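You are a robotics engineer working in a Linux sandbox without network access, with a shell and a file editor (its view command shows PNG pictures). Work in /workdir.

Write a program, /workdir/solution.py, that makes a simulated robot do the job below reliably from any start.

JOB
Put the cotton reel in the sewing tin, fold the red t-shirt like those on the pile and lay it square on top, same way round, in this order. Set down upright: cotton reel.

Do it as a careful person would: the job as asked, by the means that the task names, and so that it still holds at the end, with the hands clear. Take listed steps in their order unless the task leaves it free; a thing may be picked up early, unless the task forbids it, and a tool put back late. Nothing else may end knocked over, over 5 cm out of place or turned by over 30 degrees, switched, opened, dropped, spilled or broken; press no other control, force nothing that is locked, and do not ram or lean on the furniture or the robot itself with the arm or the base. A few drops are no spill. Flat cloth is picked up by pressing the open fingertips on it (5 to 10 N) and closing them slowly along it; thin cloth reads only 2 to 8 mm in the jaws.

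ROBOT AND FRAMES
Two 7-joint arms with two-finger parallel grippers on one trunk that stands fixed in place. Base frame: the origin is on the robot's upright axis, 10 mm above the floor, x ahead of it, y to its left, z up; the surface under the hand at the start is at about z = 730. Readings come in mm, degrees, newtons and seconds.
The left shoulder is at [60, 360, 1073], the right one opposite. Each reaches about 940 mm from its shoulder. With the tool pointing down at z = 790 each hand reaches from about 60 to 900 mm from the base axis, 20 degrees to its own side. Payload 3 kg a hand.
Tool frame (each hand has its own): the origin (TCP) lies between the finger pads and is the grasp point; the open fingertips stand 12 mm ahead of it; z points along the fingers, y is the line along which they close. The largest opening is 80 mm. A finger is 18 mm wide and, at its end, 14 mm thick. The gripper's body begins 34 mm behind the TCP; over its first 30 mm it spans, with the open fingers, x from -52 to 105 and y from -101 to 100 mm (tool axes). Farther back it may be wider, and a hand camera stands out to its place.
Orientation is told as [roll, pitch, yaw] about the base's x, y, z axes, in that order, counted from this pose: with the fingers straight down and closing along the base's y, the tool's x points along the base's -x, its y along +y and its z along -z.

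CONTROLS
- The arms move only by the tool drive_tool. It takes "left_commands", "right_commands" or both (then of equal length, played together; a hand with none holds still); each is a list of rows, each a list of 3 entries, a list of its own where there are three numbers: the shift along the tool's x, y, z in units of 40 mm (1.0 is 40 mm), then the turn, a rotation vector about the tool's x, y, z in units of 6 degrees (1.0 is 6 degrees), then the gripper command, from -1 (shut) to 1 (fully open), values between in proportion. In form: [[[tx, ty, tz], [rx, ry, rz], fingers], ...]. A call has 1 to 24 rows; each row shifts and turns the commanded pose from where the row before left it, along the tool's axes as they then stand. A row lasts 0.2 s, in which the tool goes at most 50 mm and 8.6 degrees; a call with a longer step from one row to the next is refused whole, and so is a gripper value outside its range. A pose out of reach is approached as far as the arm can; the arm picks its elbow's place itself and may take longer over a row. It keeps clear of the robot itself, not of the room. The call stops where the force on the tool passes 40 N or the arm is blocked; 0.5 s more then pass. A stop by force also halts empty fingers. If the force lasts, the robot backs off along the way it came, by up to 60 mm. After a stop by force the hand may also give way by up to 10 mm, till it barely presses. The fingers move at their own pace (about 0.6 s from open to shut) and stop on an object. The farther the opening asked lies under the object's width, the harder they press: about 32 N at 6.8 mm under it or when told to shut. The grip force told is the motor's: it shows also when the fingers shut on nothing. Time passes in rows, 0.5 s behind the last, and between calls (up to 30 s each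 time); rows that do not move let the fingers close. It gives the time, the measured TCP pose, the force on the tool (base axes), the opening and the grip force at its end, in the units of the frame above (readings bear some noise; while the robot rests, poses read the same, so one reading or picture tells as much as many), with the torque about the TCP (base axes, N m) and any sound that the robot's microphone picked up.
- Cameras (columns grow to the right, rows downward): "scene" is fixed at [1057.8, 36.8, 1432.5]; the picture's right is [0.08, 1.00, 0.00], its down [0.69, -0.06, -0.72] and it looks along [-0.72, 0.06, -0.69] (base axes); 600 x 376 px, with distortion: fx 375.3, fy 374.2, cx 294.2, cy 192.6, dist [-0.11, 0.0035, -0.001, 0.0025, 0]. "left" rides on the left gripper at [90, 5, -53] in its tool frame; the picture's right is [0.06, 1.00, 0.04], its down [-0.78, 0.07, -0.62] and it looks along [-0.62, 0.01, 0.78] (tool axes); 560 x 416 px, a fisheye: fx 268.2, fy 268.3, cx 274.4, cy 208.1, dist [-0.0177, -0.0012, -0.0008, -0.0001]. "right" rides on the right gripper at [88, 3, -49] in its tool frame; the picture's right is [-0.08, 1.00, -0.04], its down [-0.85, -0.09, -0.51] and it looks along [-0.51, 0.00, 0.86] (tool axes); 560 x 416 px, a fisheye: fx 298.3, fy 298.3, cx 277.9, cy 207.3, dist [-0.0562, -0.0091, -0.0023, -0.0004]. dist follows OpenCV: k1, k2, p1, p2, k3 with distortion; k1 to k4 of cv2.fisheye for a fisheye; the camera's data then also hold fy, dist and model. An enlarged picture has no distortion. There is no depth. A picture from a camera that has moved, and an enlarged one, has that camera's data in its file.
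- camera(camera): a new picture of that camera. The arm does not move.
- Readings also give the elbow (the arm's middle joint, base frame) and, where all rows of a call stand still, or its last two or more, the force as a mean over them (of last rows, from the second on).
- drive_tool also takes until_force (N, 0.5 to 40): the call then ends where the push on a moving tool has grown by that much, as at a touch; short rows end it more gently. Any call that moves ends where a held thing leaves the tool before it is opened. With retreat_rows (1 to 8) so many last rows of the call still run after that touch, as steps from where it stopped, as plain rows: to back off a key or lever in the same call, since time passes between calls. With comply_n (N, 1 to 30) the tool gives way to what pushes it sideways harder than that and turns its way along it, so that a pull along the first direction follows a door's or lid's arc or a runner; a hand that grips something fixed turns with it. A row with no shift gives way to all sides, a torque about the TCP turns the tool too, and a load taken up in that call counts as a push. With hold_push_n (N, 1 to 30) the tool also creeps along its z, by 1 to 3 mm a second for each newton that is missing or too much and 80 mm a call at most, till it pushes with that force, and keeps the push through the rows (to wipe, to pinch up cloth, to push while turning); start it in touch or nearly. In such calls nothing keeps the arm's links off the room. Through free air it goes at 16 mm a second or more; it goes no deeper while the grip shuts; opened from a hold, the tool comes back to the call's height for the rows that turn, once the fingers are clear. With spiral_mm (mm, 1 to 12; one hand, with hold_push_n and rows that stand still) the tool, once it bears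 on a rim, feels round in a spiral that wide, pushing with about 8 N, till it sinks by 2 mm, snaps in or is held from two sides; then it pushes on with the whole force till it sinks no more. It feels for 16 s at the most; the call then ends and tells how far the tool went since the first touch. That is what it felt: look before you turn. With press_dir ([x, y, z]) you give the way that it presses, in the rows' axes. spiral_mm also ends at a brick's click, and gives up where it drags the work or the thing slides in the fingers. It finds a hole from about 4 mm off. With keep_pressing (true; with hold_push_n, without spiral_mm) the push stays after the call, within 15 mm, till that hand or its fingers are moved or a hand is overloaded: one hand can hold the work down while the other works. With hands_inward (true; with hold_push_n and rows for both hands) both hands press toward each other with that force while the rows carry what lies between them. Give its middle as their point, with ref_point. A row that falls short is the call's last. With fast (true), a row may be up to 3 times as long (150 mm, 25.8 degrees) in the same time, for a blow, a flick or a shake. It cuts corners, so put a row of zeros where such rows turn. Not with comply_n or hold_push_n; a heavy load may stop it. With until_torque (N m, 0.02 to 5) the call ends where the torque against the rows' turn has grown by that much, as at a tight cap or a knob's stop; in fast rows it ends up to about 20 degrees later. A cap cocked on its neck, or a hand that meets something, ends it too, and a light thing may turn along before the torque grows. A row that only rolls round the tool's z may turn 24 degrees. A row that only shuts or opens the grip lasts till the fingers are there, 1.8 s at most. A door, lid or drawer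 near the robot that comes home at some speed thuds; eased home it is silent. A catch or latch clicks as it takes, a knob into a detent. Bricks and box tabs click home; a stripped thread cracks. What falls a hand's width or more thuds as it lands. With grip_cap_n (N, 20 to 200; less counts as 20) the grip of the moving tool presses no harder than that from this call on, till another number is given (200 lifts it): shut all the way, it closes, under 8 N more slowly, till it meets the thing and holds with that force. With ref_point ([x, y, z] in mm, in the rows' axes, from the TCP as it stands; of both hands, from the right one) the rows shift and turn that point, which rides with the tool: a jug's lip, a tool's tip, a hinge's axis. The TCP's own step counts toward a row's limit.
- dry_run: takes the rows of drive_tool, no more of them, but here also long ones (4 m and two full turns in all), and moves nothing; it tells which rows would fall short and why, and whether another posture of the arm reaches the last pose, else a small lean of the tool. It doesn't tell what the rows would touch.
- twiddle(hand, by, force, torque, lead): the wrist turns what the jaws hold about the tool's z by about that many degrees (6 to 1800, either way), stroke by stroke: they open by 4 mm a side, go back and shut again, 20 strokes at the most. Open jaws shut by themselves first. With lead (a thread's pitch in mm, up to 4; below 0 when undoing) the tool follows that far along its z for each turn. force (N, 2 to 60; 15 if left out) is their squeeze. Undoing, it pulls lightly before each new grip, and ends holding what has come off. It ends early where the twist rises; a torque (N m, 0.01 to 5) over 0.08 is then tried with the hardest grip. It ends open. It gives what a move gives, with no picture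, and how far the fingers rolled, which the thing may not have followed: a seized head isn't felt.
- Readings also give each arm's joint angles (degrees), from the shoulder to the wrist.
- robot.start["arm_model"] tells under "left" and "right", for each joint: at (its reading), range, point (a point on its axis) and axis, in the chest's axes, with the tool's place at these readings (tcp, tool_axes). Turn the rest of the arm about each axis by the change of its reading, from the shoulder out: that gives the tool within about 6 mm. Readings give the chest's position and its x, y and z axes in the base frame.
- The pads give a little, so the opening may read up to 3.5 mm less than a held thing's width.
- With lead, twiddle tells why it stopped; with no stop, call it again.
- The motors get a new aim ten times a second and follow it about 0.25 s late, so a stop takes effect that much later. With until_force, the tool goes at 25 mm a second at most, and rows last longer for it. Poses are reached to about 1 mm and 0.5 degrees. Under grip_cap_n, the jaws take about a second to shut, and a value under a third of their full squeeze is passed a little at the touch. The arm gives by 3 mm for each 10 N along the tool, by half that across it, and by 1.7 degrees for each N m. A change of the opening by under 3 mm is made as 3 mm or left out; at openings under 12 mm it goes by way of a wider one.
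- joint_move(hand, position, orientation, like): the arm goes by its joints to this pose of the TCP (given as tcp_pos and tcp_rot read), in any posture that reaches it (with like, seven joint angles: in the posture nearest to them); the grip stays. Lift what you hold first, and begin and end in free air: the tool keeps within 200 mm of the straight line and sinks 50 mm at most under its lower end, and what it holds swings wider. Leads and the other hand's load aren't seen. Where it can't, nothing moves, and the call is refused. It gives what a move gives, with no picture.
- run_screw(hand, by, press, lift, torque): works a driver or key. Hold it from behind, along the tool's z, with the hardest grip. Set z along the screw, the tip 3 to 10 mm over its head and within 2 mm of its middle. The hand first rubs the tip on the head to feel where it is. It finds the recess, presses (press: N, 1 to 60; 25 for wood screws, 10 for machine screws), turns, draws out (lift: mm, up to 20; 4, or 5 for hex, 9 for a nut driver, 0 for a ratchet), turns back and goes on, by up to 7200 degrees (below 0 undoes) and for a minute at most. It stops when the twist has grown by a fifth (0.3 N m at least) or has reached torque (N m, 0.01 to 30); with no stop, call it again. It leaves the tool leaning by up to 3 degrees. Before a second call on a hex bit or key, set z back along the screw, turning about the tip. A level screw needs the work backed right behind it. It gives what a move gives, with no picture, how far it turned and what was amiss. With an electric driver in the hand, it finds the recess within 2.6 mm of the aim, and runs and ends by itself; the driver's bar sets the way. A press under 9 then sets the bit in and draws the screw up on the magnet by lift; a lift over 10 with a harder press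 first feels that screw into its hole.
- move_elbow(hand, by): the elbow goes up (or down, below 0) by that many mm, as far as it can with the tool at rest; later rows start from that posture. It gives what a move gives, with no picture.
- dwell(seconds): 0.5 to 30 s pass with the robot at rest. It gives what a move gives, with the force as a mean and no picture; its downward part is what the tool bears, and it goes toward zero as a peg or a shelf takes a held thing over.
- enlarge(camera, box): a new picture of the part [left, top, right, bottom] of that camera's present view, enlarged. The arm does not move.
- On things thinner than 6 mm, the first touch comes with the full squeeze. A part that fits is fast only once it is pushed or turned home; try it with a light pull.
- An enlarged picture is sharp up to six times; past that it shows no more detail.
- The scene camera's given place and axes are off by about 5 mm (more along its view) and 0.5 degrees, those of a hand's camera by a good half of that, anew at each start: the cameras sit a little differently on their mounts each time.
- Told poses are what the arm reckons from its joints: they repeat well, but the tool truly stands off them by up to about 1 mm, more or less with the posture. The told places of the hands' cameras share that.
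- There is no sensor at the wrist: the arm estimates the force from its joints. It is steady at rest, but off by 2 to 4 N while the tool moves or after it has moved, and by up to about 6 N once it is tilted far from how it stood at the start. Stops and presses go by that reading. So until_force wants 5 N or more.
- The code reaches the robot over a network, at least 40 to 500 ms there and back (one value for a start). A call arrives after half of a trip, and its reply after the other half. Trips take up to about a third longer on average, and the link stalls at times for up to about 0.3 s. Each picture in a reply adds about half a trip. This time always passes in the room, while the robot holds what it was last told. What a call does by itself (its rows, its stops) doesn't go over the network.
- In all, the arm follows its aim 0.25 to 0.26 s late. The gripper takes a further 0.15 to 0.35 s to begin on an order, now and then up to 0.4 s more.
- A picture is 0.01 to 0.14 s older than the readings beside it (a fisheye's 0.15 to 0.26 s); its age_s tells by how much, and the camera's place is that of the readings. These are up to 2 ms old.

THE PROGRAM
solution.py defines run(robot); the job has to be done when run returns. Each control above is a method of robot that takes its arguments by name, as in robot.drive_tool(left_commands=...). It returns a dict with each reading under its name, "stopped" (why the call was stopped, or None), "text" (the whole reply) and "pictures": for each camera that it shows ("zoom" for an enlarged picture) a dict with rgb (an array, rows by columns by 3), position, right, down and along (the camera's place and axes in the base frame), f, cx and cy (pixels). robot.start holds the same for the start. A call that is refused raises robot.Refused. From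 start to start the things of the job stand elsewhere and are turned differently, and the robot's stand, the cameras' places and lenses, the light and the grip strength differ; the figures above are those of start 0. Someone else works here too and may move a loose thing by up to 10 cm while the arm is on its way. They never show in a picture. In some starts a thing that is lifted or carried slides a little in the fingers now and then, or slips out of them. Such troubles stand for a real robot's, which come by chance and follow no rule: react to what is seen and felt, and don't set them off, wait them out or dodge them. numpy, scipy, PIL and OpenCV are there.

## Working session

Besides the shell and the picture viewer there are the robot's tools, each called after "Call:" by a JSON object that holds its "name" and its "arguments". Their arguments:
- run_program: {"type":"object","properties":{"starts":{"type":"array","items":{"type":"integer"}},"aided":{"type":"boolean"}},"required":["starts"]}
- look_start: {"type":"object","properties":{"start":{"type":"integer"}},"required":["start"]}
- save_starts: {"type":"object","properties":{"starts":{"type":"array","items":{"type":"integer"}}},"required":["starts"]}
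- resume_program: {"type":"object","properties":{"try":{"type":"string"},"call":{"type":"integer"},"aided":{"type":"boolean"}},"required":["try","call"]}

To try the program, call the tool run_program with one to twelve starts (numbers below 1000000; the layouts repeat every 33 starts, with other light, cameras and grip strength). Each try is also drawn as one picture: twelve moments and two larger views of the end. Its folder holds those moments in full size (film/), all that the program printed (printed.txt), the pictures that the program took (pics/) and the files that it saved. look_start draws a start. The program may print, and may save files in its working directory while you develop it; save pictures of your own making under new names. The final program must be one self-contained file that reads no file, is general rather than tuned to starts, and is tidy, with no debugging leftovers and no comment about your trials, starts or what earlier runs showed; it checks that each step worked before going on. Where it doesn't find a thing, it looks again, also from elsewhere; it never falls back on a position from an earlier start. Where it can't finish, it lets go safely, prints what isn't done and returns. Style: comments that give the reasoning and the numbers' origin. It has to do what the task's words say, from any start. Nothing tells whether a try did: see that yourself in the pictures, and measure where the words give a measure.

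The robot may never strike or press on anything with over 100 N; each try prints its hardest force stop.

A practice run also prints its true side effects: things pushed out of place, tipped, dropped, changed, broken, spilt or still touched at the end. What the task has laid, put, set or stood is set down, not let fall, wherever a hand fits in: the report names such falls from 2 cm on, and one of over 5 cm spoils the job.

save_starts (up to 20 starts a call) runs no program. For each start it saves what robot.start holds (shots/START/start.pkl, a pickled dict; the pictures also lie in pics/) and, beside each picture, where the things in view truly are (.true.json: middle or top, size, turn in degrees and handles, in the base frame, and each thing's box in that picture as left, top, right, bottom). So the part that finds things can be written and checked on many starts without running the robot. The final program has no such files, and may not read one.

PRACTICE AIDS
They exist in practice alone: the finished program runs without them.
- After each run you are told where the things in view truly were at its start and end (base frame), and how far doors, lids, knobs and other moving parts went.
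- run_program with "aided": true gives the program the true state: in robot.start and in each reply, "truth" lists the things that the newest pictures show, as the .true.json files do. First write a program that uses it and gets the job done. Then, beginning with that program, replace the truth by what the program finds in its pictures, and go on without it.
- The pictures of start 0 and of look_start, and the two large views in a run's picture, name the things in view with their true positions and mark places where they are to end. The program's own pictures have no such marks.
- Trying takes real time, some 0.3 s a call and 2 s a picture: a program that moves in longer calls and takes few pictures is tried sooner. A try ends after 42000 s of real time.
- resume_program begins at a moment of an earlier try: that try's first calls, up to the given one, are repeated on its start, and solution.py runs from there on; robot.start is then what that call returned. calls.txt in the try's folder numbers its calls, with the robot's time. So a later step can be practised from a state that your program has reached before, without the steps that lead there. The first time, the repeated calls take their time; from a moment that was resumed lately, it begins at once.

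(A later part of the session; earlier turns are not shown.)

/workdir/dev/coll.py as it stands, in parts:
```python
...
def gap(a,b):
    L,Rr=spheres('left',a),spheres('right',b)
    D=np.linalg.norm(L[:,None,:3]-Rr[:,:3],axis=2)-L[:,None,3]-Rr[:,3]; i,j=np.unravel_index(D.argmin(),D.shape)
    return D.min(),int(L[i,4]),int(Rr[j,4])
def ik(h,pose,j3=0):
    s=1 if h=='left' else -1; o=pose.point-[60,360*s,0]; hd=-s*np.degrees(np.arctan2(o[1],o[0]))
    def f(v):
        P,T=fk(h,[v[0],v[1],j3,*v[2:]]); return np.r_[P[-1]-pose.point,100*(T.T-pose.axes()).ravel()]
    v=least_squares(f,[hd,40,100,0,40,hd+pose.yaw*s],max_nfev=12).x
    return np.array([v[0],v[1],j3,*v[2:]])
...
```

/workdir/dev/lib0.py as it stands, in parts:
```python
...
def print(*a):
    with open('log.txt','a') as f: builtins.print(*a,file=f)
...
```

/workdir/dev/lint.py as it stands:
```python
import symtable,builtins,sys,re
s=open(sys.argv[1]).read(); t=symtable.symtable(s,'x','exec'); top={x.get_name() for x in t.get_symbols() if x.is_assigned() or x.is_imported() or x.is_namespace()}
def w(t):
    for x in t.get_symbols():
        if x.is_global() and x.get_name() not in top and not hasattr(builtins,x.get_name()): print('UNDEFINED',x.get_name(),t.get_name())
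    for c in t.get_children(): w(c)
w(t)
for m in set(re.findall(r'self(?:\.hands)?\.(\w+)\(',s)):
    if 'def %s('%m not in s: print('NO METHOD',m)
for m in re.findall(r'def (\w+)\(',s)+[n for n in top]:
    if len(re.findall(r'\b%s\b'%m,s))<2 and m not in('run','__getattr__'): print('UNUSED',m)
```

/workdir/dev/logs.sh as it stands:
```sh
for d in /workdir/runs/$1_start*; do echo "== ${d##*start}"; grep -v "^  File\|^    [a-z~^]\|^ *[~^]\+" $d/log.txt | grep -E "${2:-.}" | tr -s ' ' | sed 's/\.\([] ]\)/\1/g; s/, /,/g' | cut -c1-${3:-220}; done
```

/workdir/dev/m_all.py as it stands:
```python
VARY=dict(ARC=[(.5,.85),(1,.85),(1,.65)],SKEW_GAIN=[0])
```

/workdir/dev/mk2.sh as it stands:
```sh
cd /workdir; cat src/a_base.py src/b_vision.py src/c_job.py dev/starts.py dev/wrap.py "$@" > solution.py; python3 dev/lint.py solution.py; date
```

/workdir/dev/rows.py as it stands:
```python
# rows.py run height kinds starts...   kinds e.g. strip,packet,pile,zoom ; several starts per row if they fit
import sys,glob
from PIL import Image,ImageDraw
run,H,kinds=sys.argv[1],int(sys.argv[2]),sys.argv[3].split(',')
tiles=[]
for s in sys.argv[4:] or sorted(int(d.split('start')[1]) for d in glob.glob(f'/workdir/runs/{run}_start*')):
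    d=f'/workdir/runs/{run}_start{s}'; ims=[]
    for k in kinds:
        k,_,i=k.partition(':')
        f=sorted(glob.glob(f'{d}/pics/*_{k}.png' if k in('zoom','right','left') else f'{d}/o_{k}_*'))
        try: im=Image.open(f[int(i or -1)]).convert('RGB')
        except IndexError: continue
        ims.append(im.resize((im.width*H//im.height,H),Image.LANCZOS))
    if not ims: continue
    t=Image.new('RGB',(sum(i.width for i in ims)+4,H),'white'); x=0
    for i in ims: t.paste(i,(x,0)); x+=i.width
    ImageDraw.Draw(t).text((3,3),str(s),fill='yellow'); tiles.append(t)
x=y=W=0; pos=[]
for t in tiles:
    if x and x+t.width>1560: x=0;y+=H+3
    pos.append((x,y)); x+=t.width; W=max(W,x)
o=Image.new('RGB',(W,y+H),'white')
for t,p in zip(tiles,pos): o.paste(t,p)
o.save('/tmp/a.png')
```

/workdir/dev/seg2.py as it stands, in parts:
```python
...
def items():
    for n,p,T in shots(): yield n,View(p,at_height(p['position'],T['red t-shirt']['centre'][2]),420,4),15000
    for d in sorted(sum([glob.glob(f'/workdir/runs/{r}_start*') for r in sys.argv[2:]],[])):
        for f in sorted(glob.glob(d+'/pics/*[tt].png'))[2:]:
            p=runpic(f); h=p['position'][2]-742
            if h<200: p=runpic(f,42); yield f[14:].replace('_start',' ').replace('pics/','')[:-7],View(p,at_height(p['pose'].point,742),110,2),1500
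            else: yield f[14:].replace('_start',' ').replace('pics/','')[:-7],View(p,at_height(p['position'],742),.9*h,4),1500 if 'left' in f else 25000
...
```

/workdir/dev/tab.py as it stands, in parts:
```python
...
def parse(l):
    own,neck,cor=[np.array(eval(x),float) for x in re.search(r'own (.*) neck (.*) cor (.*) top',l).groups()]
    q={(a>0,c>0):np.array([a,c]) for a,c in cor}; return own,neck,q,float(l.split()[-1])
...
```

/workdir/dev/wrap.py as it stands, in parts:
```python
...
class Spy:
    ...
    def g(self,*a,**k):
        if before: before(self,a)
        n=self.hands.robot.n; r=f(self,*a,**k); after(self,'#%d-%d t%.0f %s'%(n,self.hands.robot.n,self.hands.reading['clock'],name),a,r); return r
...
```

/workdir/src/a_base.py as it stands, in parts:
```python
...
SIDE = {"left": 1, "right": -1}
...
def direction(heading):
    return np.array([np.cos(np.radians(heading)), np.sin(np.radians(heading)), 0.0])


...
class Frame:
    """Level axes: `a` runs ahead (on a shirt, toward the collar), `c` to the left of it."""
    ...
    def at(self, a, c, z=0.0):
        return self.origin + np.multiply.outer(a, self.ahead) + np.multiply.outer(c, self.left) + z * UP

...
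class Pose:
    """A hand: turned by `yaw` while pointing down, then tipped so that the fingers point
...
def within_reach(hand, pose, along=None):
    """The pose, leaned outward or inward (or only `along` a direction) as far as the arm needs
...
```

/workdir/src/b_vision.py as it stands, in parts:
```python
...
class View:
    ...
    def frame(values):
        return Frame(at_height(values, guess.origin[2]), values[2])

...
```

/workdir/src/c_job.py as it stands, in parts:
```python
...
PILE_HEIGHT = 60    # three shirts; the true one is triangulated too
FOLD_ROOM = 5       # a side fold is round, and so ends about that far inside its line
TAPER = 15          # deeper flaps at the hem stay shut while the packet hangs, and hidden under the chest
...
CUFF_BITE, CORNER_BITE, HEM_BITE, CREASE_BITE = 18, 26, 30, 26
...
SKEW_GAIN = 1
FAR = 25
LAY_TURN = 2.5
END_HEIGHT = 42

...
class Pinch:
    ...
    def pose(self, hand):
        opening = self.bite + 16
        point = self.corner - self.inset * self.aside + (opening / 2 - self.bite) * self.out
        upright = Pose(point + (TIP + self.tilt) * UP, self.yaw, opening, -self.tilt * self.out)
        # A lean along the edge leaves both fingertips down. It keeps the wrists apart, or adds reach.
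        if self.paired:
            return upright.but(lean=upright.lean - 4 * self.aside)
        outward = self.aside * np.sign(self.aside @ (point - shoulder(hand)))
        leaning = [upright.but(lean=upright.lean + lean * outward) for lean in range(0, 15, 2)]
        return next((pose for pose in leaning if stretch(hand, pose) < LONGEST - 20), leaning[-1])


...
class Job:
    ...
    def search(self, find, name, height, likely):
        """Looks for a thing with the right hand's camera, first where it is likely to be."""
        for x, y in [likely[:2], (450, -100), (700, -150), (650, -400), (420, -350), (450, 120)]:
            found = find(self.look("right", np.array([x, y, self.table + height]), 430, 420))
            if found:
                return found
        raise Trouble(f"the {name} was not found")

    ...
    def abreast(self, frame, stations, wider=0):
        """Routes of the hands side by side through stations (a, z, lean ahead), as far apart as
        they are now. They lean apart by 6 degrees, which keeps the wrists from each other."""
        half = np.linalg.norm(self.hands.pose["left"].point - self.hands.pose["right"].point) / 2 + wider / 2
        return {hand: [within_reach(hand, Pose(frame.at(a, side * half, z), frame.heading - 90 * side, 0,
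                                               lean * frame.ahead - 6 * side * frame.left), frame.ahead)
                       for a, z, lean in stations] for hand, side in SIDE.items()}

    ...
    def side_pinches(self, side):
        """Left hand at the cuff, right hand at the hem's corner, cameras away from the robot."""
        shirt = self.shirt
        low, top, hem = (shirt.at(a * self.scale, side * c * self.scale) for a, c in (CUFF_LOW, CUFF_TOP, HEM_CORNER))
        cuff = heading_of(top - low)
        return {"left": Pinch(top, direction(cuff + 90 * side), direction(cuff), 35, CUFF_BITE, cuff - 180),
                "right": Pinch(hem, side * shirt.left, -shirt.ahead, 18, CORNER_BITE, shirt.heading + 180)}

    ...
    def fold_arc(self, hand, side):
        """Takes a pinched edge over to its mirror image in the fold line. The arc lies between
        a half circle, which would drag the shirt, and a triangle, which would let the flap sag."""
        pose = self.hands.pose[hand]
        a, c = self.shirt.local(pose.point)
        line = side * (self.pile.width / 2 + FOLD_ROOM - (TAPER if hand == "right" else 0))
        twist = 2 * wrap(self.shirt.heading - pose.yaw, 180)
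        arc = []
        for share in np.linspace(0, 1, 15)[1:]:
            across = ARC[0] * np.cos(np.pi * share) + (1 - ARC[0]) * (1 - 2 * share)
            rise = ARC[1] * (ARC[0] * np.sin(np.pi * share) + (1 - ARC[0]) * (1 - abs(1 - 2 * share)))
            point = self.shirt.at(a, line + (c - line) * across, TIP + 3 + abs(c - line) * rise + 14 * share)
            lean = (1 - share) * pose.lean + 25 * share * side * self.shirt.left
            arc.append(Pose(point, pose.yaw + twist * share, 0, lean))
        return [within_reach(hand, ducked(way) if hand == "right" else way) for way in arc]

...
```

```bash
cd /workdir && python3 dev/coll.py 041; python3 dev/coll.py 035; cat > /tmp/g.py <<'E'
import sys; sys.path.insert(0,'/workdir/dev')
exec(open('/workdir/src/a_base.py').read())
from coll import *
np.set_printoptions(suppress=True,precision=0,linewidth=200)
for name,(x,y,h) in dict(a=(440,208,-12),b=(357,165,-10),c=(340,100,0),d=(420,60,-15),e=(340,180,10),f=(450,230,-18)).items():
  F=Frame(np.array([x,y,750.]),h); out=[]
  for half in(65,75):
    for lean in(0,4,8,12):
      P={hd:Pose(F.at(0,s*half,62),h-90*s,46,5*F.ahead-lean*s*F.left) for hd,s in SIDE.items()}
      W={hd:within_reach(hd,p) for hd,p in P.items()}
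      J=[ik(hd,W[hd]) for hd in SIDE]; out.append('%3.0f(%d%d)'%gap(*J))
  print(name,*out,W['left'].lean-P['left'].lean,J[0])
E
python3 /tmp/g.py
```

```text
041_start168 #172 81 6 6 [455. 289. 810.] [427. 111. 839.]
041_start168 #184 77 6 6 [455. 289. 813.] [418. 123. 816.]
041_start168 #197 78 6 6 [460. 287. 814.] [419. 104. 843.]
041_start193 #137 69 6 6 [365. 239. 805.] [341.  81. 807.]
041_start193 #149 70 6 6 [364. 237. 804.] [344.  82. 807.]
035_start141 #217 77 6 5 [636. 194. 800.] [669.  30. 802.]
a  40(77)  47(66)  50(66)  67(66)  60(77)  62(66)  67(66)  81(66) [0. 0. 0.] [  14.   11.    0.  154.   49.   16. -135.]
b  37(66)  57(77)  66(66)  77(66)  57(66)  77(77)  82(66)  95(66) [-7.  3.  0.] [  25.    4.    0.  164.   43.   16. -117.]
c  33(66)  51(77)  69(77)  78(77)  53(66)  72(77)  89(77)  95(65) [-9.  6.  0.] [ 37.   4.   0. 165.  35.  13. -87.]
d  40(77)  59(77)  78(77)  85(66)  60(77)  79(77)  98(77) 102(66) [-1.  1.  0.] [  34.   14.    0.  148.   44.   14. -114.]
e  21(66)  44(77)  60(77)  77(77)  40(66)  63(77)  80(77)  97(77) [-18.   7.   0.] [ 22.  -1.   0. 169.  21.  22. -78.]
f  37(66)  34(66)  42(66)  59(66)  50(66)  49(66)  59(66)  77(66) [0. 0. 0.] [  10.   12.    0.  151.   43.   19. -139.]
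```

```bash
cd /workdir && cat > dev/hang.py <<'E'
import re,glob,numpy as np,sys
exec(open('/workdir/dev/tab.py').read().split('rows=[]')[0])
R=[]
for r in sys.argv[1:]:
  for f in sorted(glob.glob(f'/workdir/runs/{r}_*/log.txt')):
    L=open(f).read().split('\n'); g=lambda k:[l for l in L if k in l][-1]
    try: o,n,q,t=parse(g('PACK')); ho,hn,hq,_=parse(g('HANG')); O,N,Q,T=parse(g(' END own'))
    except IndexError: continue
    sk=float(g('hanging_skew').split()[-1]) if any('hanging_skew' in l for l in L) else 0; ph=float(re.search(r' h(\S+)',[l for l in L if 'top_of_pile' in l][0]).group(1)); kh=float(re.search(r' h(\S+)',g(' see_packet')).group(1))
    add=0 if r!='035' else 9
    v=[ph,kh-ph,n[1],o[:2,1].mean(),sk,hn[1],ho[:2,1].mean(),hn[0],ho[:2,0].mean(),N[1]+add,O[:2,1].mean()+add,(Q[1,1][1]+Q[1,0][1])/2+add,Q[0,1][0]-Q[0,0][0]-add,abs(O[0,1]-O[1,1])]; R.append(v)
    print(f[14:17],f.split('start')[1][:-8],'ph %3d dk %3d|pack n %3d hem %3d|skew %4.1f hang n %3d hem %3d a %3d %3d|END n %3d hem %3d sh %3d sk %3d hemgap %3d|'%tuple(v),g('close_on').split('close_on')[1],L[0][2:].split()[0])
print(np.corrcoef(np.array(R).T)[-5:-1].round(2))
E
python3 dev/hang.py 035 041
```

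```text
035 132 ph  -2 dk  -2|pack n   3 hem   4|skew  0.2 hang n  -1 hem   7 a  15 -16|END n   7 hem  14 sh   2 sk  -7 hemgap  68|  l w6.1 g25 z18 r w7.1 g17 z19 ARC=(1,0.85)
035 133 ph   8 dk  -1|pack n   4 hem   6|skew  1.1 hang n   0 hem  12 a   8 -13|END n  -3 hem  11 sh  -3 sk  -2 hemgap 133|  l w7.2 g18 z19 r w8.0 g14 z18 ARC=(0.5,0.85)
035 134 ph  12 dk -16|pack n  14 hem -10|skew  0.8 hang n  21 hem -12 a  -4 -19|END n  21 hem -15 sh   1 sk  -3 hemgap 132|  l w7.9 g14 z23 r w6.1 g19 z17 ARC=(1,0.65)
035 137 ph   0 dk  -2|pack n   6 hem   1|skew -0.8 hang n   1 hem   9 a  14  -7|END n  -3 hem   7 sh -11 sk   3 hemgap 127|  l w7.0 g26 z24 r w6.2 g18 z18 ARC=(0.5,0.85)
035 140 ph   0 dk  -2|pack n  12 hem   0|skew -1.8 hang n   3 hem   0 a  14 -15|END n  14 hem   9 sh  -1 sk   2 hemgap  87|  l w8.0 g10 z25 r w8.0 g15 z19 ARC=(0.5,0.85)
035 141 ph  12 dk  -2|pack n   5 hem  -2|skew  2.8 hang n  13 hem   8 a  16 -14|END n   6 hem  13 sh   1 sk -13 hemgap 115|  l w7.0 g21 z18 r w6.7 g21 z17 ARC=(1,0.85)
035 144 ph -12 dk  -3|pack n   6 hem -13|skew  0.3 hang n   2 hem  -1 a  11 -11|END n -15 hem  -7 sh -11 sk  13 hemgap 134|  l w7.0 g22 z18 r w7.0 g9 z22 ARC=(0.5,0.85)
035 146 ph -12 dk  -4|pack n   1 hem -18|skew  0.3 hang n -16 hem   0 a  20   0|END n -18 hem  14 sh -12 sk  14 hemgap 125|  l w7.2 g9 z23 r w7.8 g11 z21 ARC=(0.5,0.85)
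035 147 ph -13 dk  -3|pack n   0 hem   3|skew  1.6 hang n   8 hem  14 a  18 -12|END n  -2 hem   7 sh   2 sk   4 hemgap 103|  l w6.9 g20 z19 r w6.6 g17 z20 ARC=(1,0.65)
035 155 ph  -2 dk  -2|pack n   3 hem -37|skew  1.1 hang n  11 hem -21 a  13  -9|END n  14 hem -18 sh   3 sk  -9 hemgap  98|  l w6.9 g19 z19 r w4.5 g46 z19 ARC=(1,0.65)
035 157 ph  -2 dk  -2|pack n   5 hem  -2|skew -0.8 hang n  -3 hem   4 a   9 -13|END n   2 hem  11 sh  -2 sk   0 hemgap 100|  l w7.5 g16 z20 r w7.5 g18 z20 ARC=(0.5,0.85)
041 170 ph   0 dk   1|pack n   7 hem -21|skew -0.9 hang n   2 hem  -8 a  15 -11|END n   6 hem  -3 sh  -1 sk  -1 hemgap 105|  l w7.7 g17 z20 r w7.2 g17 z21 FAR=0
041 172 ph -10 dk   1|pack n   1 hem   7|skew  3.4 hang n   8 hem  13 a  12 -17|END n   8 hem   9 sh   5 sk -17 hemgap 119|  l w7.5 g19 z21 r w7.8 g17 z21 FAR=25
041 177 ph -11 dk   3|pack n   2 hem -11|skew  0.9 hang n   7 hem  -4 a  13 -11|END n  -9 hem  -6 sh  -7 sk  11 hemgap 120|  l w8.5 g20 z20 r w5.9 g24 z20 FAR=0
041 179 ph -12 dk   1|pack n   5 hem  -5|skew  0.0 hang n  -4 hem  15 a  17 -13|END n   7 hem  26 sh   6 sk   4 hemgap 114|  l w6.5 g13 z22 r w7.3 g21 z19 FAR=25
041 182 ph -11 dk   2|pack n   9 hem -13|skew  2.8 hang n  31 hem -12 a   2 -15|END n  36 hem -14 sh  18 sk -16 hemgap 144|  l w8.4 g13 z22 r w7.8 g14 z20 FAR=0
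041 192 ph   4 dk   1|pack n   4 hem -31|skew  0.9 hang n  14 hem -10 a  13  -9|END n  17 hem   3 sh   7 sk  -4 hemgap  89|  l w6.5 g23 z19 r w8.1 g20 z19 FAR=0
041 193 ph -11 dk   9|pack n   3 hem  -2|skew -1.7 hang n  -5 hem -21 a  16 -15|END n  -8 hem -18 sh  -8 sk  10 hemgap 113|  l w7.2 g6 z20 r w6.7 g16 z19 FAR=0
041 194 ph -10 dk   2|pack n   6 hem   4|skew  0.6 hang n  15 hem   7 a   1  -8|END n   6 hem  -1 sh  -3 sk   5 hemgap  92|  l w8.2 g17 z20 r w7.1 g13 z20 FAR=25
041 196 ph  12 dk   0|pack n  -4 hem  15|skew -0.2 hang n -13 hem  11 a  19 -12|END n -15 hem  14 sh  -5 sk   5 hemgap  89|  l w7.5 g21 z18 r w7.2 g25 z17 FAR=0
041 197 ph  -2 dk   0|pack n  10 hem  -5|skew -1.8 hang n   0 hem  -6 a  12 -18|END n   4 hem   0 sh  -6 sk   2 hemgap 113|  l w8.0 g13 z23 r w7.2 g14 z20 FAR=25
[[ 0.15 -0.13  0.59 -0.29  0.32  0.8  -0.32 -0.57 -0.45  1.   -0.28  0.86
  -0.75 -0.01]
 [ 0.13 -0.04 -0.34  0.49  0.01 -0.51  0.86  0.49  0.16 -0.28  1.   -0.06
   0.03 -0.29]
 [ 0.05  0.04  0.17 -0.19  0.56  0.68 -0.09 -0.31 -0.41  0.86 -0.06  1.
  -0.78 -0.07]
 [-0.32  0.08 -0.16  0.05 -0.61 -0.6   0.01  0.29  0.46 -0.75  0.03 -0.78
   1.    0.02]]
```

```bash
cd /workdir && python3 - <<'E'
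import sys; sys.path.insert(0,'/workdir/dev'); from ed import *
f='/workdir/src/c_job.py'
sub(f,"FOLD_ROOM = 5 ","FOLD_ROOM = 8 ","FAR = 25\nLAY_TURN = 2.5\n","FAR = 12\nLAY_TURN = 3\nSPLAY = 11\nHEMWARD = 0\nCUFF_INSET = 35\n",
"upright.lean - 4 * self.aside","upright.lean - SPLAY * self.aside",
"- 6 * side * frame.left","- SPLAY * side * frame.left",
"direction(cuff), 35, CUFF_BITE","direction(cuff), CUFF_INSET, CUFF_BITE",
"            point = self.shirt.at(a, line","            back = HEMWARD * (1 - across ** 2 - rise ** 2)\n            point = self.shirt.at(a - back, line")
E
echo "VARY=dict(HEMWARD=[0,70,70],CUFF_INSET=[35,20])" > dev/m_all.py; bash dev/mk2.sh dev/m_all.py
```

```text
UNUSED STARTS
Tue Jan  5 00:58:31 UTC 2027
```

Call:
{"name": "run_program", "arguments": {"starts": [168,193,195,102,172,182,194,177,192,134,146,144], "aided": true}}

```text
start 168: the program ran to its end; ended at 471 s after 252 calls; force stops 0; side effects: none; picture: runs/042_start168/film.png
truly, at the start (base frame, mm): cotton reel middle [422.0, 16.0, 772.0], turned 18.0 degrees; sewing tin top [813.0, -153.0, 754.0], turned 2.0 degrees; red t-shirt middle [687.0, 285.0, 752.0], its own corners (two of the hem, then the upper outer ends) [[399.0, 152.0, 751.0], [465.0, 511.0, 752.0], [862.0, 532.0, 752.0], [763.0, -8.0, 752.0]], the middle of its top edge [908.0, 244.0, 751.0], 100% lying open; folded red t-shirt middle [425.0, -160.0, 802.0], turned -105.0 degrees; folded red t-shirt middle [422.0, -160.0, 781.0], turned -104.0 degrees; folded red t-shirt middle [426.0, -169.0, 760.0], turned -107.0 degrees; sewing tin middle [813.0, -153.0, 774.0], turned 2.0 degrees
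truly, at the end (base frame, mm): cotton reel middle [813.0, -156.0, 776.0], turned 17.0 degrees; sewing tin top [813.0, -153.0, 754.0], turned 2.0 degrees; red t-shirt middle [415.0, -157.0, 825.0], its own corners (two of the hem, then the upper outer ends) [[525.0, -142.0, 818.0], [484.0, -255.0, 817.0], [484.0, -127.0, 821.0], [453.0, -221.0, 837.0]], the middle of its top edge [543.0, -172.0, 813.0], 28% lying open; folded red t-shirt middle [425.0, -160.0, 802.0], turned -105.0 degrees; folded red t-shirt middle [426.0, -169.0, 760.0], turned -107.0 degrees; folded red t-shirt middle [422.0, -160.0, 781.0], turned -104.0 degrees; sewing tin middle [813.0, -153.0, 774.0], turned 2.0 degrees
Done: the reel stands in the tin and the folded t-shirt lies on the pile.

start 193: the program ran to its end; ended at 440 s after 249 calls; force stops 0; side effects: none; picture: runs/042_start193/film.png
truly, at the start (base frame, mm): cotton reel middle [424.0, -54.0, 768.0], turned 17.0 degrees; sewing tin top [631.0, -311.0, 747.0], turned 6.0 degrees; red t-shirt middle [619.0, 218.0, 745.0], its own corners (two of the hem, then the upper outer ends) [[343.0, 61.0, 744.0], [377.0, 424.0, 745.0], [770.0, 480.0, 745.0], [720.0, -67.0, 745.0]], the middle of its top edge [842.0, 198.0, 744.0], 100% lying open; folded red t-shirt middle [390.0, -261.0, 794.0], turned -101.0 degrees; folded red t-shirt middle [388.0, -261.0, 773.0], turned -100.0 degrees; sewing tin middle [631.0, -311.0, 769.0], turned 6.0 degrees; folded red t-shirt middle [392.0, -270.0, 753.0], turned -102.0 degrees
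truly, at the end (base frame, mm): cotton reel middle [631.0, -314.0, 772.0], turned 17.0 degrees; sewing tin top [631.0, -311.0, 747.0], turned 6.0 degrees; red t-shirt middle [382.0, -258.0, 818.0], its own corners (two of the hem, then the upper outer ends) [[498.0, -204.0, 808.0], [451.0, -343.0, 817.0], [435.0, -235.0, 816.0], [421.0, -302.0, 839.0]], the middle of its top edge [504.0, -280.0, 798.0], 27% lying open; sewing tin middle [631.0, -311.0, 769.0], turned 6.0 degrees; folded red t-shirt middle [382.0, -259.0, 794.0], turned -104.0 degrees; folded red t-shirt middle [388.0, -261.0, 773.0], turned -100.0 degrees; folded red t-shirt middle [392.0, -270.0, 753.0], turned -102.0 degrees
Done: the reel stands in the tin and the folded t-shirt lies on the pile.

start 195: the program ran to its end; ended at 320 s after 166 calls; force stops 0; side effects: none; picture: runs/042_start195/film.png
truly, at the start (base frame, mm): cotton reel middle [338.0, -13.0, 753.0], turned -4.0 degrees; sewing tin top [675.0, -182.0, 734.0], turned 41.0 degrees; red t-shirt middle [600.0, 243.0, 733.0], its own corners (two of the hem, then the upper outer ends) [[334.0, 69.0, 732.0], [347.0, 434.0, 733.0], [736.0, 513.0, 733.0], [718.0, -36.0, 733.0]], the middle of its top edge [824.0, 235.0, 732.0], 100% lying open; sewing tin middle [675.0, -182.0, 755.0], turned 41.0 degrees; folded red t-shirt middle [392.0, -238.0, 782.0], turned -95.0 degrees; folded red t-shirt middle [394.0, -236.0, 761.0], turned -93.0 degrees; folded red t-shirt middle [397.0, -244.0, 741.0], turned -96.0 degrees
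truly, at the end (base frame, mm): cotton reel middle [677.0, -187.0, 757.0], turned -5.0 degrees; sewing tin top [675.0, -182.0, 734.0], turned 41.0 degrees; red t-shirt middle [586.0, 179.0, 735.0], its own corners (two of the hem, then the upper outer ends) [[336.0, 133.0, 747.0], [342.0, 313.0, 740.0], [720.0, 411.0, 732.0], [715.0, 198.0, 738.0]], the middle of its top edge [809.0, 134.0, 732.0], 76% lying open
Not done: fold the t-shirt; lay it square on the pile. Reason: the t-shirt is not to be seen.

start 102: the program ran to its end; ended at 467 s after 252 calls; force stops 0; side effects: none; picture: runs/042_start102/film.png
truly, at the start (base frame, mm): cotton reel middle [422.0, 16.0, 772.0], turned 18.0 degrees; sewing tin top [813.0, -153.0, 754.0], turned 2.0 degrees; red t-shirt middle [687.0, 285.0, 752.0], its own corners (two of the hem, then the upper outer ends) [[399.0, 152.0, 751.0], [465.0, 511.0, 752.0], [862.0, 532.0, 752.0], [763.0, -8.0, 752.0]], the middle of its top edge [908.0, 244.0, 751.0], 100% lying open; folded red t-shirt middle [425.0, -160.0, 802.0], turned -105.0 degrees; folded red t-shirt middle [422.0, -160.0, 781.0], turned -104.0 degrees; folded red t-shirt middle [426.0, -169.0, 760.0], turned -107.0 degrees; sewing tin middle [813.0, -153.0, 774.0], turned 2.0 degrees
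truly, at the end (base frame, mm): cotton reel middle [813.0, -158.0, 776.0], turned 17.0 degrees; sewing tin top [813.0, -153.0, 754.0], turned 2.0 degrees; red t-shirt middle [519.0, 180.0, 776.0], its own corners (two of the hem, then the upper outer ends) [[528.0, 219.0, 753.0], [500.0, 127.0, 751.0], [518.0, 209.0, 769.0], [547.0, 132.0, 774.0]], the middle of its top edge [531.0, 187.0, 751.0], 14% lying open; folded red t-shirt middle [425.0, -160.0, 802.0], turned -105.0 degrees; folded red t-shirt middle [422.0, -160.0, 781.0], turned -104.0 degrees; folded red t-shirt middle [426.0, -169.0, 760.0], turned -107.0 degrees; sewing tin middle [813.0, -153.0, 774.0], turned 2.0 degrees
Not done: lay it square on the pile. Reason: the t-shirt is not to be seen.

start 172: the program ran to its end; ended at 447 s after 238 calls; force stops 0; side effects: none; picture: runs/042_start172/film.png
truly, at the start (base frame, mm): cotton reel middle [479.0, -124.0, 767.0], turned -3.0 degrees; sewing tin top [658.0, -310.0, 748.0], turned -9.0 degrees; red t-shirt middle [684.0, 193.0, 746.0], its own corners (two of the hem, then the upper outer ends) [[409.0, 34.0, 746.0], [441.0, 397.0, 747.0], [834.0, 455.0, 747.0], [786.0, -92.0, 747.0]], the middle of its top edge [907.0, 173.0, 746.0], 100% lying open; folded red t-shirt middle [411.0, -299.0, 796.0], turned -99.0 degrees; folded red t-shirt middle [413.0, -297.0, 775.0], turned -98.0 degrees; folded red t-shirt middle [416.0, -305.0, 754.0], turned -101.0 degrees; sewing tin middle [658.0, -310.0, 771.0], turned -9.0 degrees
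truly, at the end (base frame, mm): cotton reel middle [661.0, -311.0, 771.0], turned -3.0 degrees; sewing tin top [658.0, -310.0, 748.0], turned -9.0 degrees; red t-shirt middle [410.0, -295.0, 819.0], its own corners (two of the hem, then the upper outer ends) [[539.0, -236.0, 812.0], [492.0, -400.0, 815.0], [469.0, -264.0, 813.0], [432.0, -354.0, 829.0]], the middle of its top edge [528.0, -311.0, 807.0], 29% lying open; sewing tin middle [658.0, -310.0, 771.0], turned -9.0 degrees; folded red t-shirt middle [411.0, -299.0, 796.0], turned -99.0 degrees; folded red t-shirt middle [413.0, -297.0, 775.0], turned -98.0 degrees; folded red t-shirt middle [416.0, -305.0, 754.0], turned -101.0 degrees
Done: the reel stands in the tin and the folded t-shirt lies on the pile.

start 182: the program ran to its end; ended at 577 s after 296 calls; force stops 0; side effects: none; picture: runs/042_start182/film.png
truly, at the start (base frame, mm): cotton reel middle [445.0, -20.0, 768.0], turned -9.0 degrees; sewing tin top [795.0, -255.0, 748.0], turned 37.0 degrees; red t-shirt middle [650.0, 170.0, 747.0], its own corners (two of the hem, then the upper outer ends) [[369.0, 27.0, 746.0], [419.0, 387.0, 746.0], [801.0, 305.0, 769.0], [741.0, -114.0, 746.0]], the middle of its top edge [871.0, 145.0, 746.0], 100% lying open; folded red t-shirt middle [416.0, -234.0, 796.0], turned -100.0 degrees; folded red t-shirt middle [417.0, -232.0, 775.0], turned -99.0 degrees; sewing tin middle [795.0, -255.0, 768.0], turned 37.0 degrees; folded red t-shirt middle [419.0, -240.0, 755.0], turned -101.0 degrees
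truly, at the end (base frame, mm): cotton reel middle [794.0, -257.0, 772.0], turned -28.0 degrees; sewing tin top [795.0, -255.0, 748.0], turned 37.0 degrees; red t-shirt middle [410.0, -232.0, 817.0], its own corners (two of the hem, then the upper outer ends) [[506.0, -183.0, 820.0], [485.0, -368.0, 821.0], [471.0, -206.0, 816.0], [460.0, -296.0, 817.0]], the middle of its top edge [540.0, -236.0, 801.0], 32% lying open; folded red t-shirt middle [415.0, -234.0, 796.0], turned -100.0 degrees; sewing tin middle [795.0, -255.0, 768.0], turned 37.0 degrees; folded red t-shirt middle [417.0, -232.0, 775.0], turned -99.0 degrees; folded red t-shirt middle [419.0, -240.0, 755.0], turned -101.0 degrees
Done: the reel stands in the tin and the folded t-shirt lies on the pile.

start 194: the program ran to its end; ended at 165 s after 100 calls; force stops 0; side effects: none; picture: runs/042_start194/film.png
truly, at the start (base frame, mm): cotton reel middle [510.0, -66.0, 769.0], turned 13.0 degrees; sewing tin top [731.0, -204.0, 749.0], turned -26.0 degrees; red t-shirt middle [666.0, 162.0, 747.0], its own corners (two of the hem, then the upper outer ends) [[385.0, 15.0, 747.0], [433.0, 377.0, 748.0], [828.0, 418.0, 748.0], [756.0, -126.0, 748.0]], the middle of its top edge [888.0, 133.0, 746.0], 100% lying open; folded red t-shirt middle [421.0, -230.0, 797.0], turned -99.0 degrees; folded red t-shirt middle [423.0, -227.0, 776.0], turned -98.0 degrees; sewing tin middle [731.0, -204.0, 771.0], turned -26.0 degrees; folded red t-shirt middle [426.0, -235.0, 755.0], turned -101.0 degrees
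truly, at the end (base frame, mm): cotton reel middle [496.0, -40.0, 760.0], turned 83.0 degrees; sewing tin top [731.0, -204.0, 749.0], turned -26.0 degrees; red t-shirt middle [666.0, 162.0, 747.0], its own corners (two of the hem, then the upper outer ends) [[385.0, 15.0, 747.0], [433.0, 377.0, 748.0], [828.0, 418.0, 748.0], [756.0, -126.0, 748.0]], the middle of its top edge [888.0, 133.0, 746.0], 100% lying open
Not done: put the cotton reel in the sewing tin; fold the t-shirt; lay it square on the pile. Reason: the cotton reel was not found.

start 177: the program ran to its end; ended at 559 s after 243 calls; force stops 0; side effects: none; picture: runs/042_start177/film.png
truly, at the start (base frame, mm): cotton reel middle [262.0, -103.0, 757.0], turned -30.0 degrees; sewing tin top [695.0, -387.0, 736.0], turned -37.0 degrees; red t-shirt middle [624.0, 63.0, 735.0], its own corners (two of the hem, then the upper outer ends) [[375.0, -134.0, 734.0], [355.0, 230.0, 735.0], [735.0, 344.0, 735.0], [767.0, -203.0, 735.0]], the middle of its top edge [848.0, 76.0, 734.0], 100% lying open; folded red t-shirt middle [371.0, -388.0, 784.0], turned -101.0 degrees; folded red t-shirt middle [368.0, -389.0, 764.0], turned -100.0 degrees; folded red t-shirt middle [373.0, -398.0, 743.0], turned -102.0 degrees; sewing tin middle [695.0, -387.0, 757.0], turned -37.0 degrees
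truly, at the end (base frame, mm): cotton reel middle [699.0, -387.0, 761.0], turned -31.0 degrees; sewing tin top [695.0, -387.0, 736.0], turned -37.0 degrees; red t-shirt middle [367.0, -385.0, 807.0], its own corners (two of the hem, then the upper outer ends) [[485.0, -348.0, 804.0], [459.0, -476.0, 798.0], [421.0, -342.0, 810.0], [399.0, -441.0, 813.0]], the middle of its top edge [490.0, -398.0, 795.0], 28% lying open; sewing tin middle [695.0, -387.0, 757.0], turned -37.0 degrees; folded red t-shirt middle [371.0, -388.0, 784.0], turned -101.0 degrees; folded red t-shirt middle [368.0, -389.0, 764.0], turned -100.0 degrees; folded red t-shirt middle [373.0, -398.0, 743.0], turned -102.0 degrees
Done: the reel stands in the tin and the folded t-shirt lies on the pile.

start 192: the program ran to its end; ended at 471 s after 246 calls; force stops 1, the hardest at 40 N; side effects: none; picture: runs/042_start192/film.png
truly, at the start (base frame, mm): cotton reel middle [492.0, 10.0, 774.0], turned 6.0 degrees; sewing tin top [801.0, -145.0, 752.0], turned 2.0 degrees; red t-shirt middle [612.0, 312.0, 750.0], its own corners (two of the hem, then the upper outer ends) [[419.0, 60.0, 750.0], [309.0, 407.0, 751.0], [650.0, 612.0, 751.0], [816.0, 89.0, 751.0]], the middle of its top edge [825.0, 380.0, 750.0], 100% lying open; folded red t-shirt middle [580.0, -216.0, 800.0], turned -84.0 degrees; folded red t-shirt middle [578.0, -219.0, 779.0], turned -83.0 degrees; folded red t-shirt middle [585.0, -226.0, 758.0], turned -86.0 degrees; sewing tin middle [801.0, -145.0, 775.0], turned 2.0 degrees
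truly, at the end (base frame, mm): cotton reel middle [804.0, -143.0, 778.0], turned 5.0 degrees; sewing tin top [801.0, -145.0, 752.0], turned 2.0 degrees; red t-shirt middle [577.0, -218.0, 824.0], its own corners (two of the hem, then the upper outer ends) [[669.0, -126.0, 813.0], [663.0, -279.0, 823.0], [631.0, -181.0, 817.0], [630.0, -257.0, 840.0]], the middle of its top edge [703.0, -198.0, 806.0], 28% lying open; folded red t-shirt middle [580.0, -216.0, 800.0], turned -84.0 degrees; folded red t-shirt middle [578.0, -219.0, 779.0], turned -83.0 degrees; folded red t-shirt middle [585.0, -226.0, 758.0], turned -86.0 degrees; sewing tin middle [801.0, -145.0, 775.0], turned 2.0 degrees
Done: the reel stands in the tin and the folded t-shirt lies on the pile.

start 134: the program ran to its end; ended at 525 s after 257 calls; force stops 0; side effects: none; picture: runs/042_start134/film.png
truly, at the start (base frame, mm): cotton reel middle [467.0, -39.0, 757.0], turned 13.0 degrees; sewing tin top [766.0, -201.0, 738.0], turned 34.0 degrees; red t-shirt middle [571.0, 245.0, 737.0], its own corners (two of the hem, then the upper outer ends) [[368.0, 1.0, 736.0], [272.0, 352.0, 737.0], [621.0, 543.0, 737.0], [766.0, 14.0, 737.0]], the middle of its top edge [787.0, 304.0, 736.0], 100% lying open; folded red t-shirt middle [491.0, -264.0, 786.0], turned -76.0 degrees; folded red t-shirt middle [491.0, -259.0, 765.0], turned -74.0 degrees; folded red t-shirt middle [500.0, -265.0, 745.0], turned -77.0 degrees; sewing tin middle [766.0, -201.0, 757.0], turned 34.0 degrees
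truly, at the end (base frame, mm): cotton reel middle [770.0, -205.0, 760.0], turned 13.0 degrees; sewing tin top [766.0, -201.0, 738.0], turned 34.0 degrees; red t-shirt middle [492.0, -268.0, 810.0], its own corners (two of the hem, then the upper outer ends) [[560.0, -153.0, 800.0], [596.0, -327.0, 809.0], [537.0, -225.0, 817.0], [543.0, -282.0, 817.0]], the middle of its top edge [612.0, -240.0, 794.0], 30% lying open; folded red t-shirt middle [491.0, -264.0, 786.0], turned -76.0 degrees; folded red t-shirt middle [491.0, -259.0, 765.0], turned -74.0 degrees; folded red t-shirt middle [500.0, -265.0, 745.0], turned -77.0 degrees; sewing tin middle [766.0, -201.0, 757.0], turned 34.0 degrees
Done: the reel stands in the tin and the folded t-shirt lies on the pile.

start 146: the program ran to its end; ended at 536 s after 256 calls; force stops 0; side effects: none; picture: runs/042_start146/film.png
truly, at the start (base frame, mm): cotton reel middle [398.0, 35.0, 757.0], turned 1.0 degrees; sewing tin top [692.0, -231.0, 737.0], turned -20.0 degrees; red t-shirt middle [706.0, 301.0, 735.0], its own corners (two of the hem, then the upper outer ends) [[469.0, 89.0, 735.0], [426.0, 452.0, 736.0], [800.0, 589.0, 736.0], [864.0, 43.0, 736.0]], the middle of its top edge [928.0, 327.0, 735.0], 100% lying open; folded red t-shirt middle [470.0, -194.0, 785.0], turned -101.0 degrees; folded red t-shirt middle [467.0, -194.0, 764.0], turned -100.0 degrees; folded red t-shirt middle [472.0, -203.0, 743.0], turned -103.0 degrees; sewing tin middle [692.0, -231.0, 760.0], turned -20.0 degrees
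truly, at the end (base frame, mm): cotton reel middle [690.0, -233.0, 761.0], turned 1.0 degrees; sewing tin top [692.0, -231.0, 737.0], turned -20.0 degrees; red t-shirt middle [457.0, -189.0, 808.0], its own corners (two of the hem, then the upper outer ends) [[564.0, -152.0, 804.0], [539.0, -286.0, 807.0], [519.0, -178.0, 801.0], [500.0, -232.0, 816.0]], the middle of its top edge [579.0, -196.0, 797.0], 29% lying open; sewing tin middle [692.0, -231.0, 760.0], turned -20.0 degrees; folded red t-shirt middle [470.0, -194.0, 785.0], turned -101.0 degrees; folded red t-shirt middle [467.0, -194.0, 764.0], turned -100.0 degrees; folded red t-shirt middle [472.0, -203.0, 743.0], turned -103.0 degrees
Done: the reel stands in the tin and the folded t-shirt lies on the pile.

start 144: the program ran to its end; ended at 571 s after 325 calls; force stops 1, the hardest at 40 N; side effects: none; picture: runs/042_start144/film.png
truly, at the start (base frame, mm): cotton reel middle [262.0, -103.0, 757.0], turned -30.0 degrees; sewing tin top [695.0, -387.0, 736.0], turned -37.0 degrees; red t-shirt middle [624.0, 63.0, 735.0], its own corners (two of the hem, then the upper outer ends) [[375.0, -134.0, 734.0], [355.0, 230.0, 735.0], [735.0, 344.0, 735.0], [767.0, -203.0, 735.0]], the middle of its top edge [848.0, 76.0, 734.0], 100% lying open; folded red t-shirt middle [371.0, -388.0, 784.0], turned -101.0 degrees; folded red t-shirt middle [368.0, -389.0, 764.0], turned -100.0 degrees; folded red t-shirt middle [373.0, -398.0, 743.0], turned -102.0 degrees; sewing tin middle [695.0, -387.0, 757.0], turned -37.0 degrees
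truly, at the end (base frame, mm): cotton reel middle [693.0, -392.0, 761.0], turned -167.0 degrees; sewing tin top [695.0, -387.0, 736.0], turned -37.0 degrees; red t-shirt middle [359.0, -395.0, 807.0], its own corners (two of the hem, then the upper outer ends) [[484.0, -380.0, 803.0], [449.0, -485.0, 805.0], [426.0, -372.0, 807.0], [393.0, -457.0, 814.0]], the middle of its top edge [482.0, -403.0, 802.0], 28% lying open; sewing tin middle [695.0, -387.0, 757.0], turned -37.0 degrees; folded red t-shirt middle [371.0, -388.0, 784.0], turned -101.0 degrees; folded red t-shirt middle [368.0, -389.0, 764.0], turned -100.0 degrees; folded red t-shirt middle [373.0, -398.0, 743.0], turned -102.0 degrees
Done: the reel stands in the tin and the folded t-shirt lies on the pile.
```

```bash
cd /workdir; python3 dev/tab.py 042; python3 dev/hang.py 042 | head -10; bash dev/logs.sh 042 'TROUBLE|STOP|SHORT|MISS|FAIL' 200 | head -70; python3 dev/rows.py 042 190 strip,packet,pile,zoom
```

```text
start pileH | pack LxW neckc creaseSkew top | END neck a c, crease a c skew w, shoulder c w, top | seen a c dh LxW
 134  13 | 243x227   6  -3 33 | 123  -6, -103  2  -2 209,  -6 227, 36 | 241x234 [ 3 -5] 24 -2.0 70 35
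 144 -12 | 247x207  20   0 34 | 112   6, -117 -5   0 188,  -7 218, 31 | 239x212 [-7 -8] 22 -0.7 70 35
 146 -12 | 236x208   4   0 35 | 107  19, -114  2  -6 197,   9 208, 40 | 240x218 [-11 2] 24 2.6 70 35
 168 -16 | 239x206  14  -3 36 | 117  19, -118 -6  -3 187,   8 207, 39 | 241x207 [-5 1] 28 2.1 70 20
 172 -10 | 243x214  10   0 32 | 117   6, -105  4   4 200,   3 218, 37 | 235x216 [5 2] 25 -1.3 70 20
 177 -12 | 240x204   8   1 35 | 119  13, -107 -2  -2 197,   6 179, 36 | 242x204 [4 2] 25 1.9 70 35
 182 -11 | 245x213  13   7 34 | 123  20, -118 -7 -13 186,  10 211, 32 | 248x220 [-4 -4] 22 3.6 70 20
 192   4 | 238x207   4   4 32 | 124   5, -109 -4  -2 189,   4 207, 37 | 242x211 [ 1 -3] 29 1.4 70 35
 193 -12 | 233x203  13   0 31 | 123   9, -102 -2  -2 191,   4 178, 39 | 234x197 [5 1] 21 2.8 70 35
mean [  10.2    0.7   33.6  118.3   10.1 -110.2   -2.1   -2.9  193.8    3.6
  205.9   36.3]
sd [ 4.9  3.   1.6  5.5  8.1  6.   3.5  4.4  7.2  5.7 15.9  2.9]
042 134 ph  12 dk -11|pack n   2 hem -10|skew  1.1 hang n   2 hem   2 a   9 -16|END n  -6 hem   2 sh  -5 sk  -2 hemgap 178|  l w7.0 g15 z18 r w5.4 g28 z16 HEMWARD=70
042 144 ph -12 dk   1|pack n  11 hem -14|skew  0.1 hang n  13 hem -20 a   8 -19|END n   6 hem -25 sh  -7 sk   0 hemgap 109|  l w7.0 g23 z17 r w6.6 g24 z21 HEMWARD=70
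042 146 ph -12 dk   0|pack n   4 hem  -3|skew -0.7 hang n  13 hem -10 a   5 -18|END n  19 hem  -9 sh   9 sk  -6 hemgap 136|  l w7.8 g14 z20 r w8.4 g17 z19 HEMWARD=70
042 168 ph -16 dk   2|pack n   9 hem -11|skew  1.5 hang n  18 hem  -9 a  -1 -20|END n  19 hem -16 sh   8 sk  -3 hemgap 119|  l w7.2 g17 z18 r w7.6 g25 z22 HEMWARD=70
042 172 ph -10 dk   1|pack n   8 hem   2|skew  2.6 hang n  11 hem  11 a   8 -18|END n   6 hem  -2 sh   3 sk   4 hemgap 169|  l w7.2 g21 z20 r w7.5 g18 z20 HEMWARD=70
042 177 ph -11 dk   3|pack n   3 hem  -5|skew  0.2 hang n  17 hem  -2 a   9 -14|END n  13 hem  -4 sh   6 sk  -2 hemgap 131|  l w7.3 g11 z21 r w5.5 g23 z23 HEMWARD=70
042 182 ph -11 dk   2|pack n   7 hem -11|skew  0.9 hang n  16 hem -16 a   4 -19|END n  20 hem -27 sh   9 sk -13 hemgap 186|  l w5.7 g28 z20 r w7.3 g10 z22 HEMWARD=70
042 192 ph   4 dk   1|pack n   0 hem  -7|skew -0.6 hang n  -2 hem   1 a  10 -12|END n   5 hem   4 sh   4 sk  -2 hemgap 151|  l w7.8 g6 z20 r w7.0 g38 z20 HEMWARD=70
042 193 ph -11 dk   9|pack n   7 hem   2|skew  2.0 hang n  10 hem   8 a  10 -11|END n   9 hem   8 sh   4 sk  -2 hemgap 146|  l w8.1 g6 z22 r w7.5 g18 z20 HEMWARD=70
[[-0.79  0.59  0.31  0.   -0.15  0.76 -0.48 -0.69 -0.35  1.   -0.52  0.84
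== 102
 TROUBLE the t-shirt is not to be seen ['lay_on_pile','hanging_skew','cloth']
== 134
== 144
 #7 STOP in row 24 (left hand): the force on the tool passed its limit at 40 N (the readings are from
 #45 STOP in row 11 (right hand): the held thing left the tool; the commanded pose is now the measured
 TROUBLE it slipped out of the fingers ['<module>','stow_reel','carry_reel']
 #65 STOP in row 6 (right hand): the held thing left the tool; the commanded pose is now the measured 
 TROUBLE it slipped out of the fingers ['<module>','stow_reel','carry_reel']
== 146
== 168
== 172
== 177
== 182
 #44 STOP in row 6 (right hand): the held thing left the tool; the commanded pose is now the measured 
 TROUBLE it slipped out of the fingers ['<module>','stow_reel','carry_reel']
== 192
 #7 STOP in row 17 (left hand): the force on the tool passed its limit at 40 N (the readings are from
== 193
== 194
 #44 STOP in row 5 (right hand): the held thing left the tool; the commanded pose is now the measured 
 TROUBLE it slipped out of the fingers ['<module>','stow_reel','carry_reel']
 TROUBLE the cotton reel was not found ['<module>','stow_reel','search']
== 195
 TROUBLE the t-shirt is not to be seen ['fold_side','pinch','cloth']
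 TROUBLE the t-shirt is not to be seen ['fold_side','pinch','cloth']
 TROUBLE the t-shirt is not to be seen ['fold_side','pinch','cloth']
```

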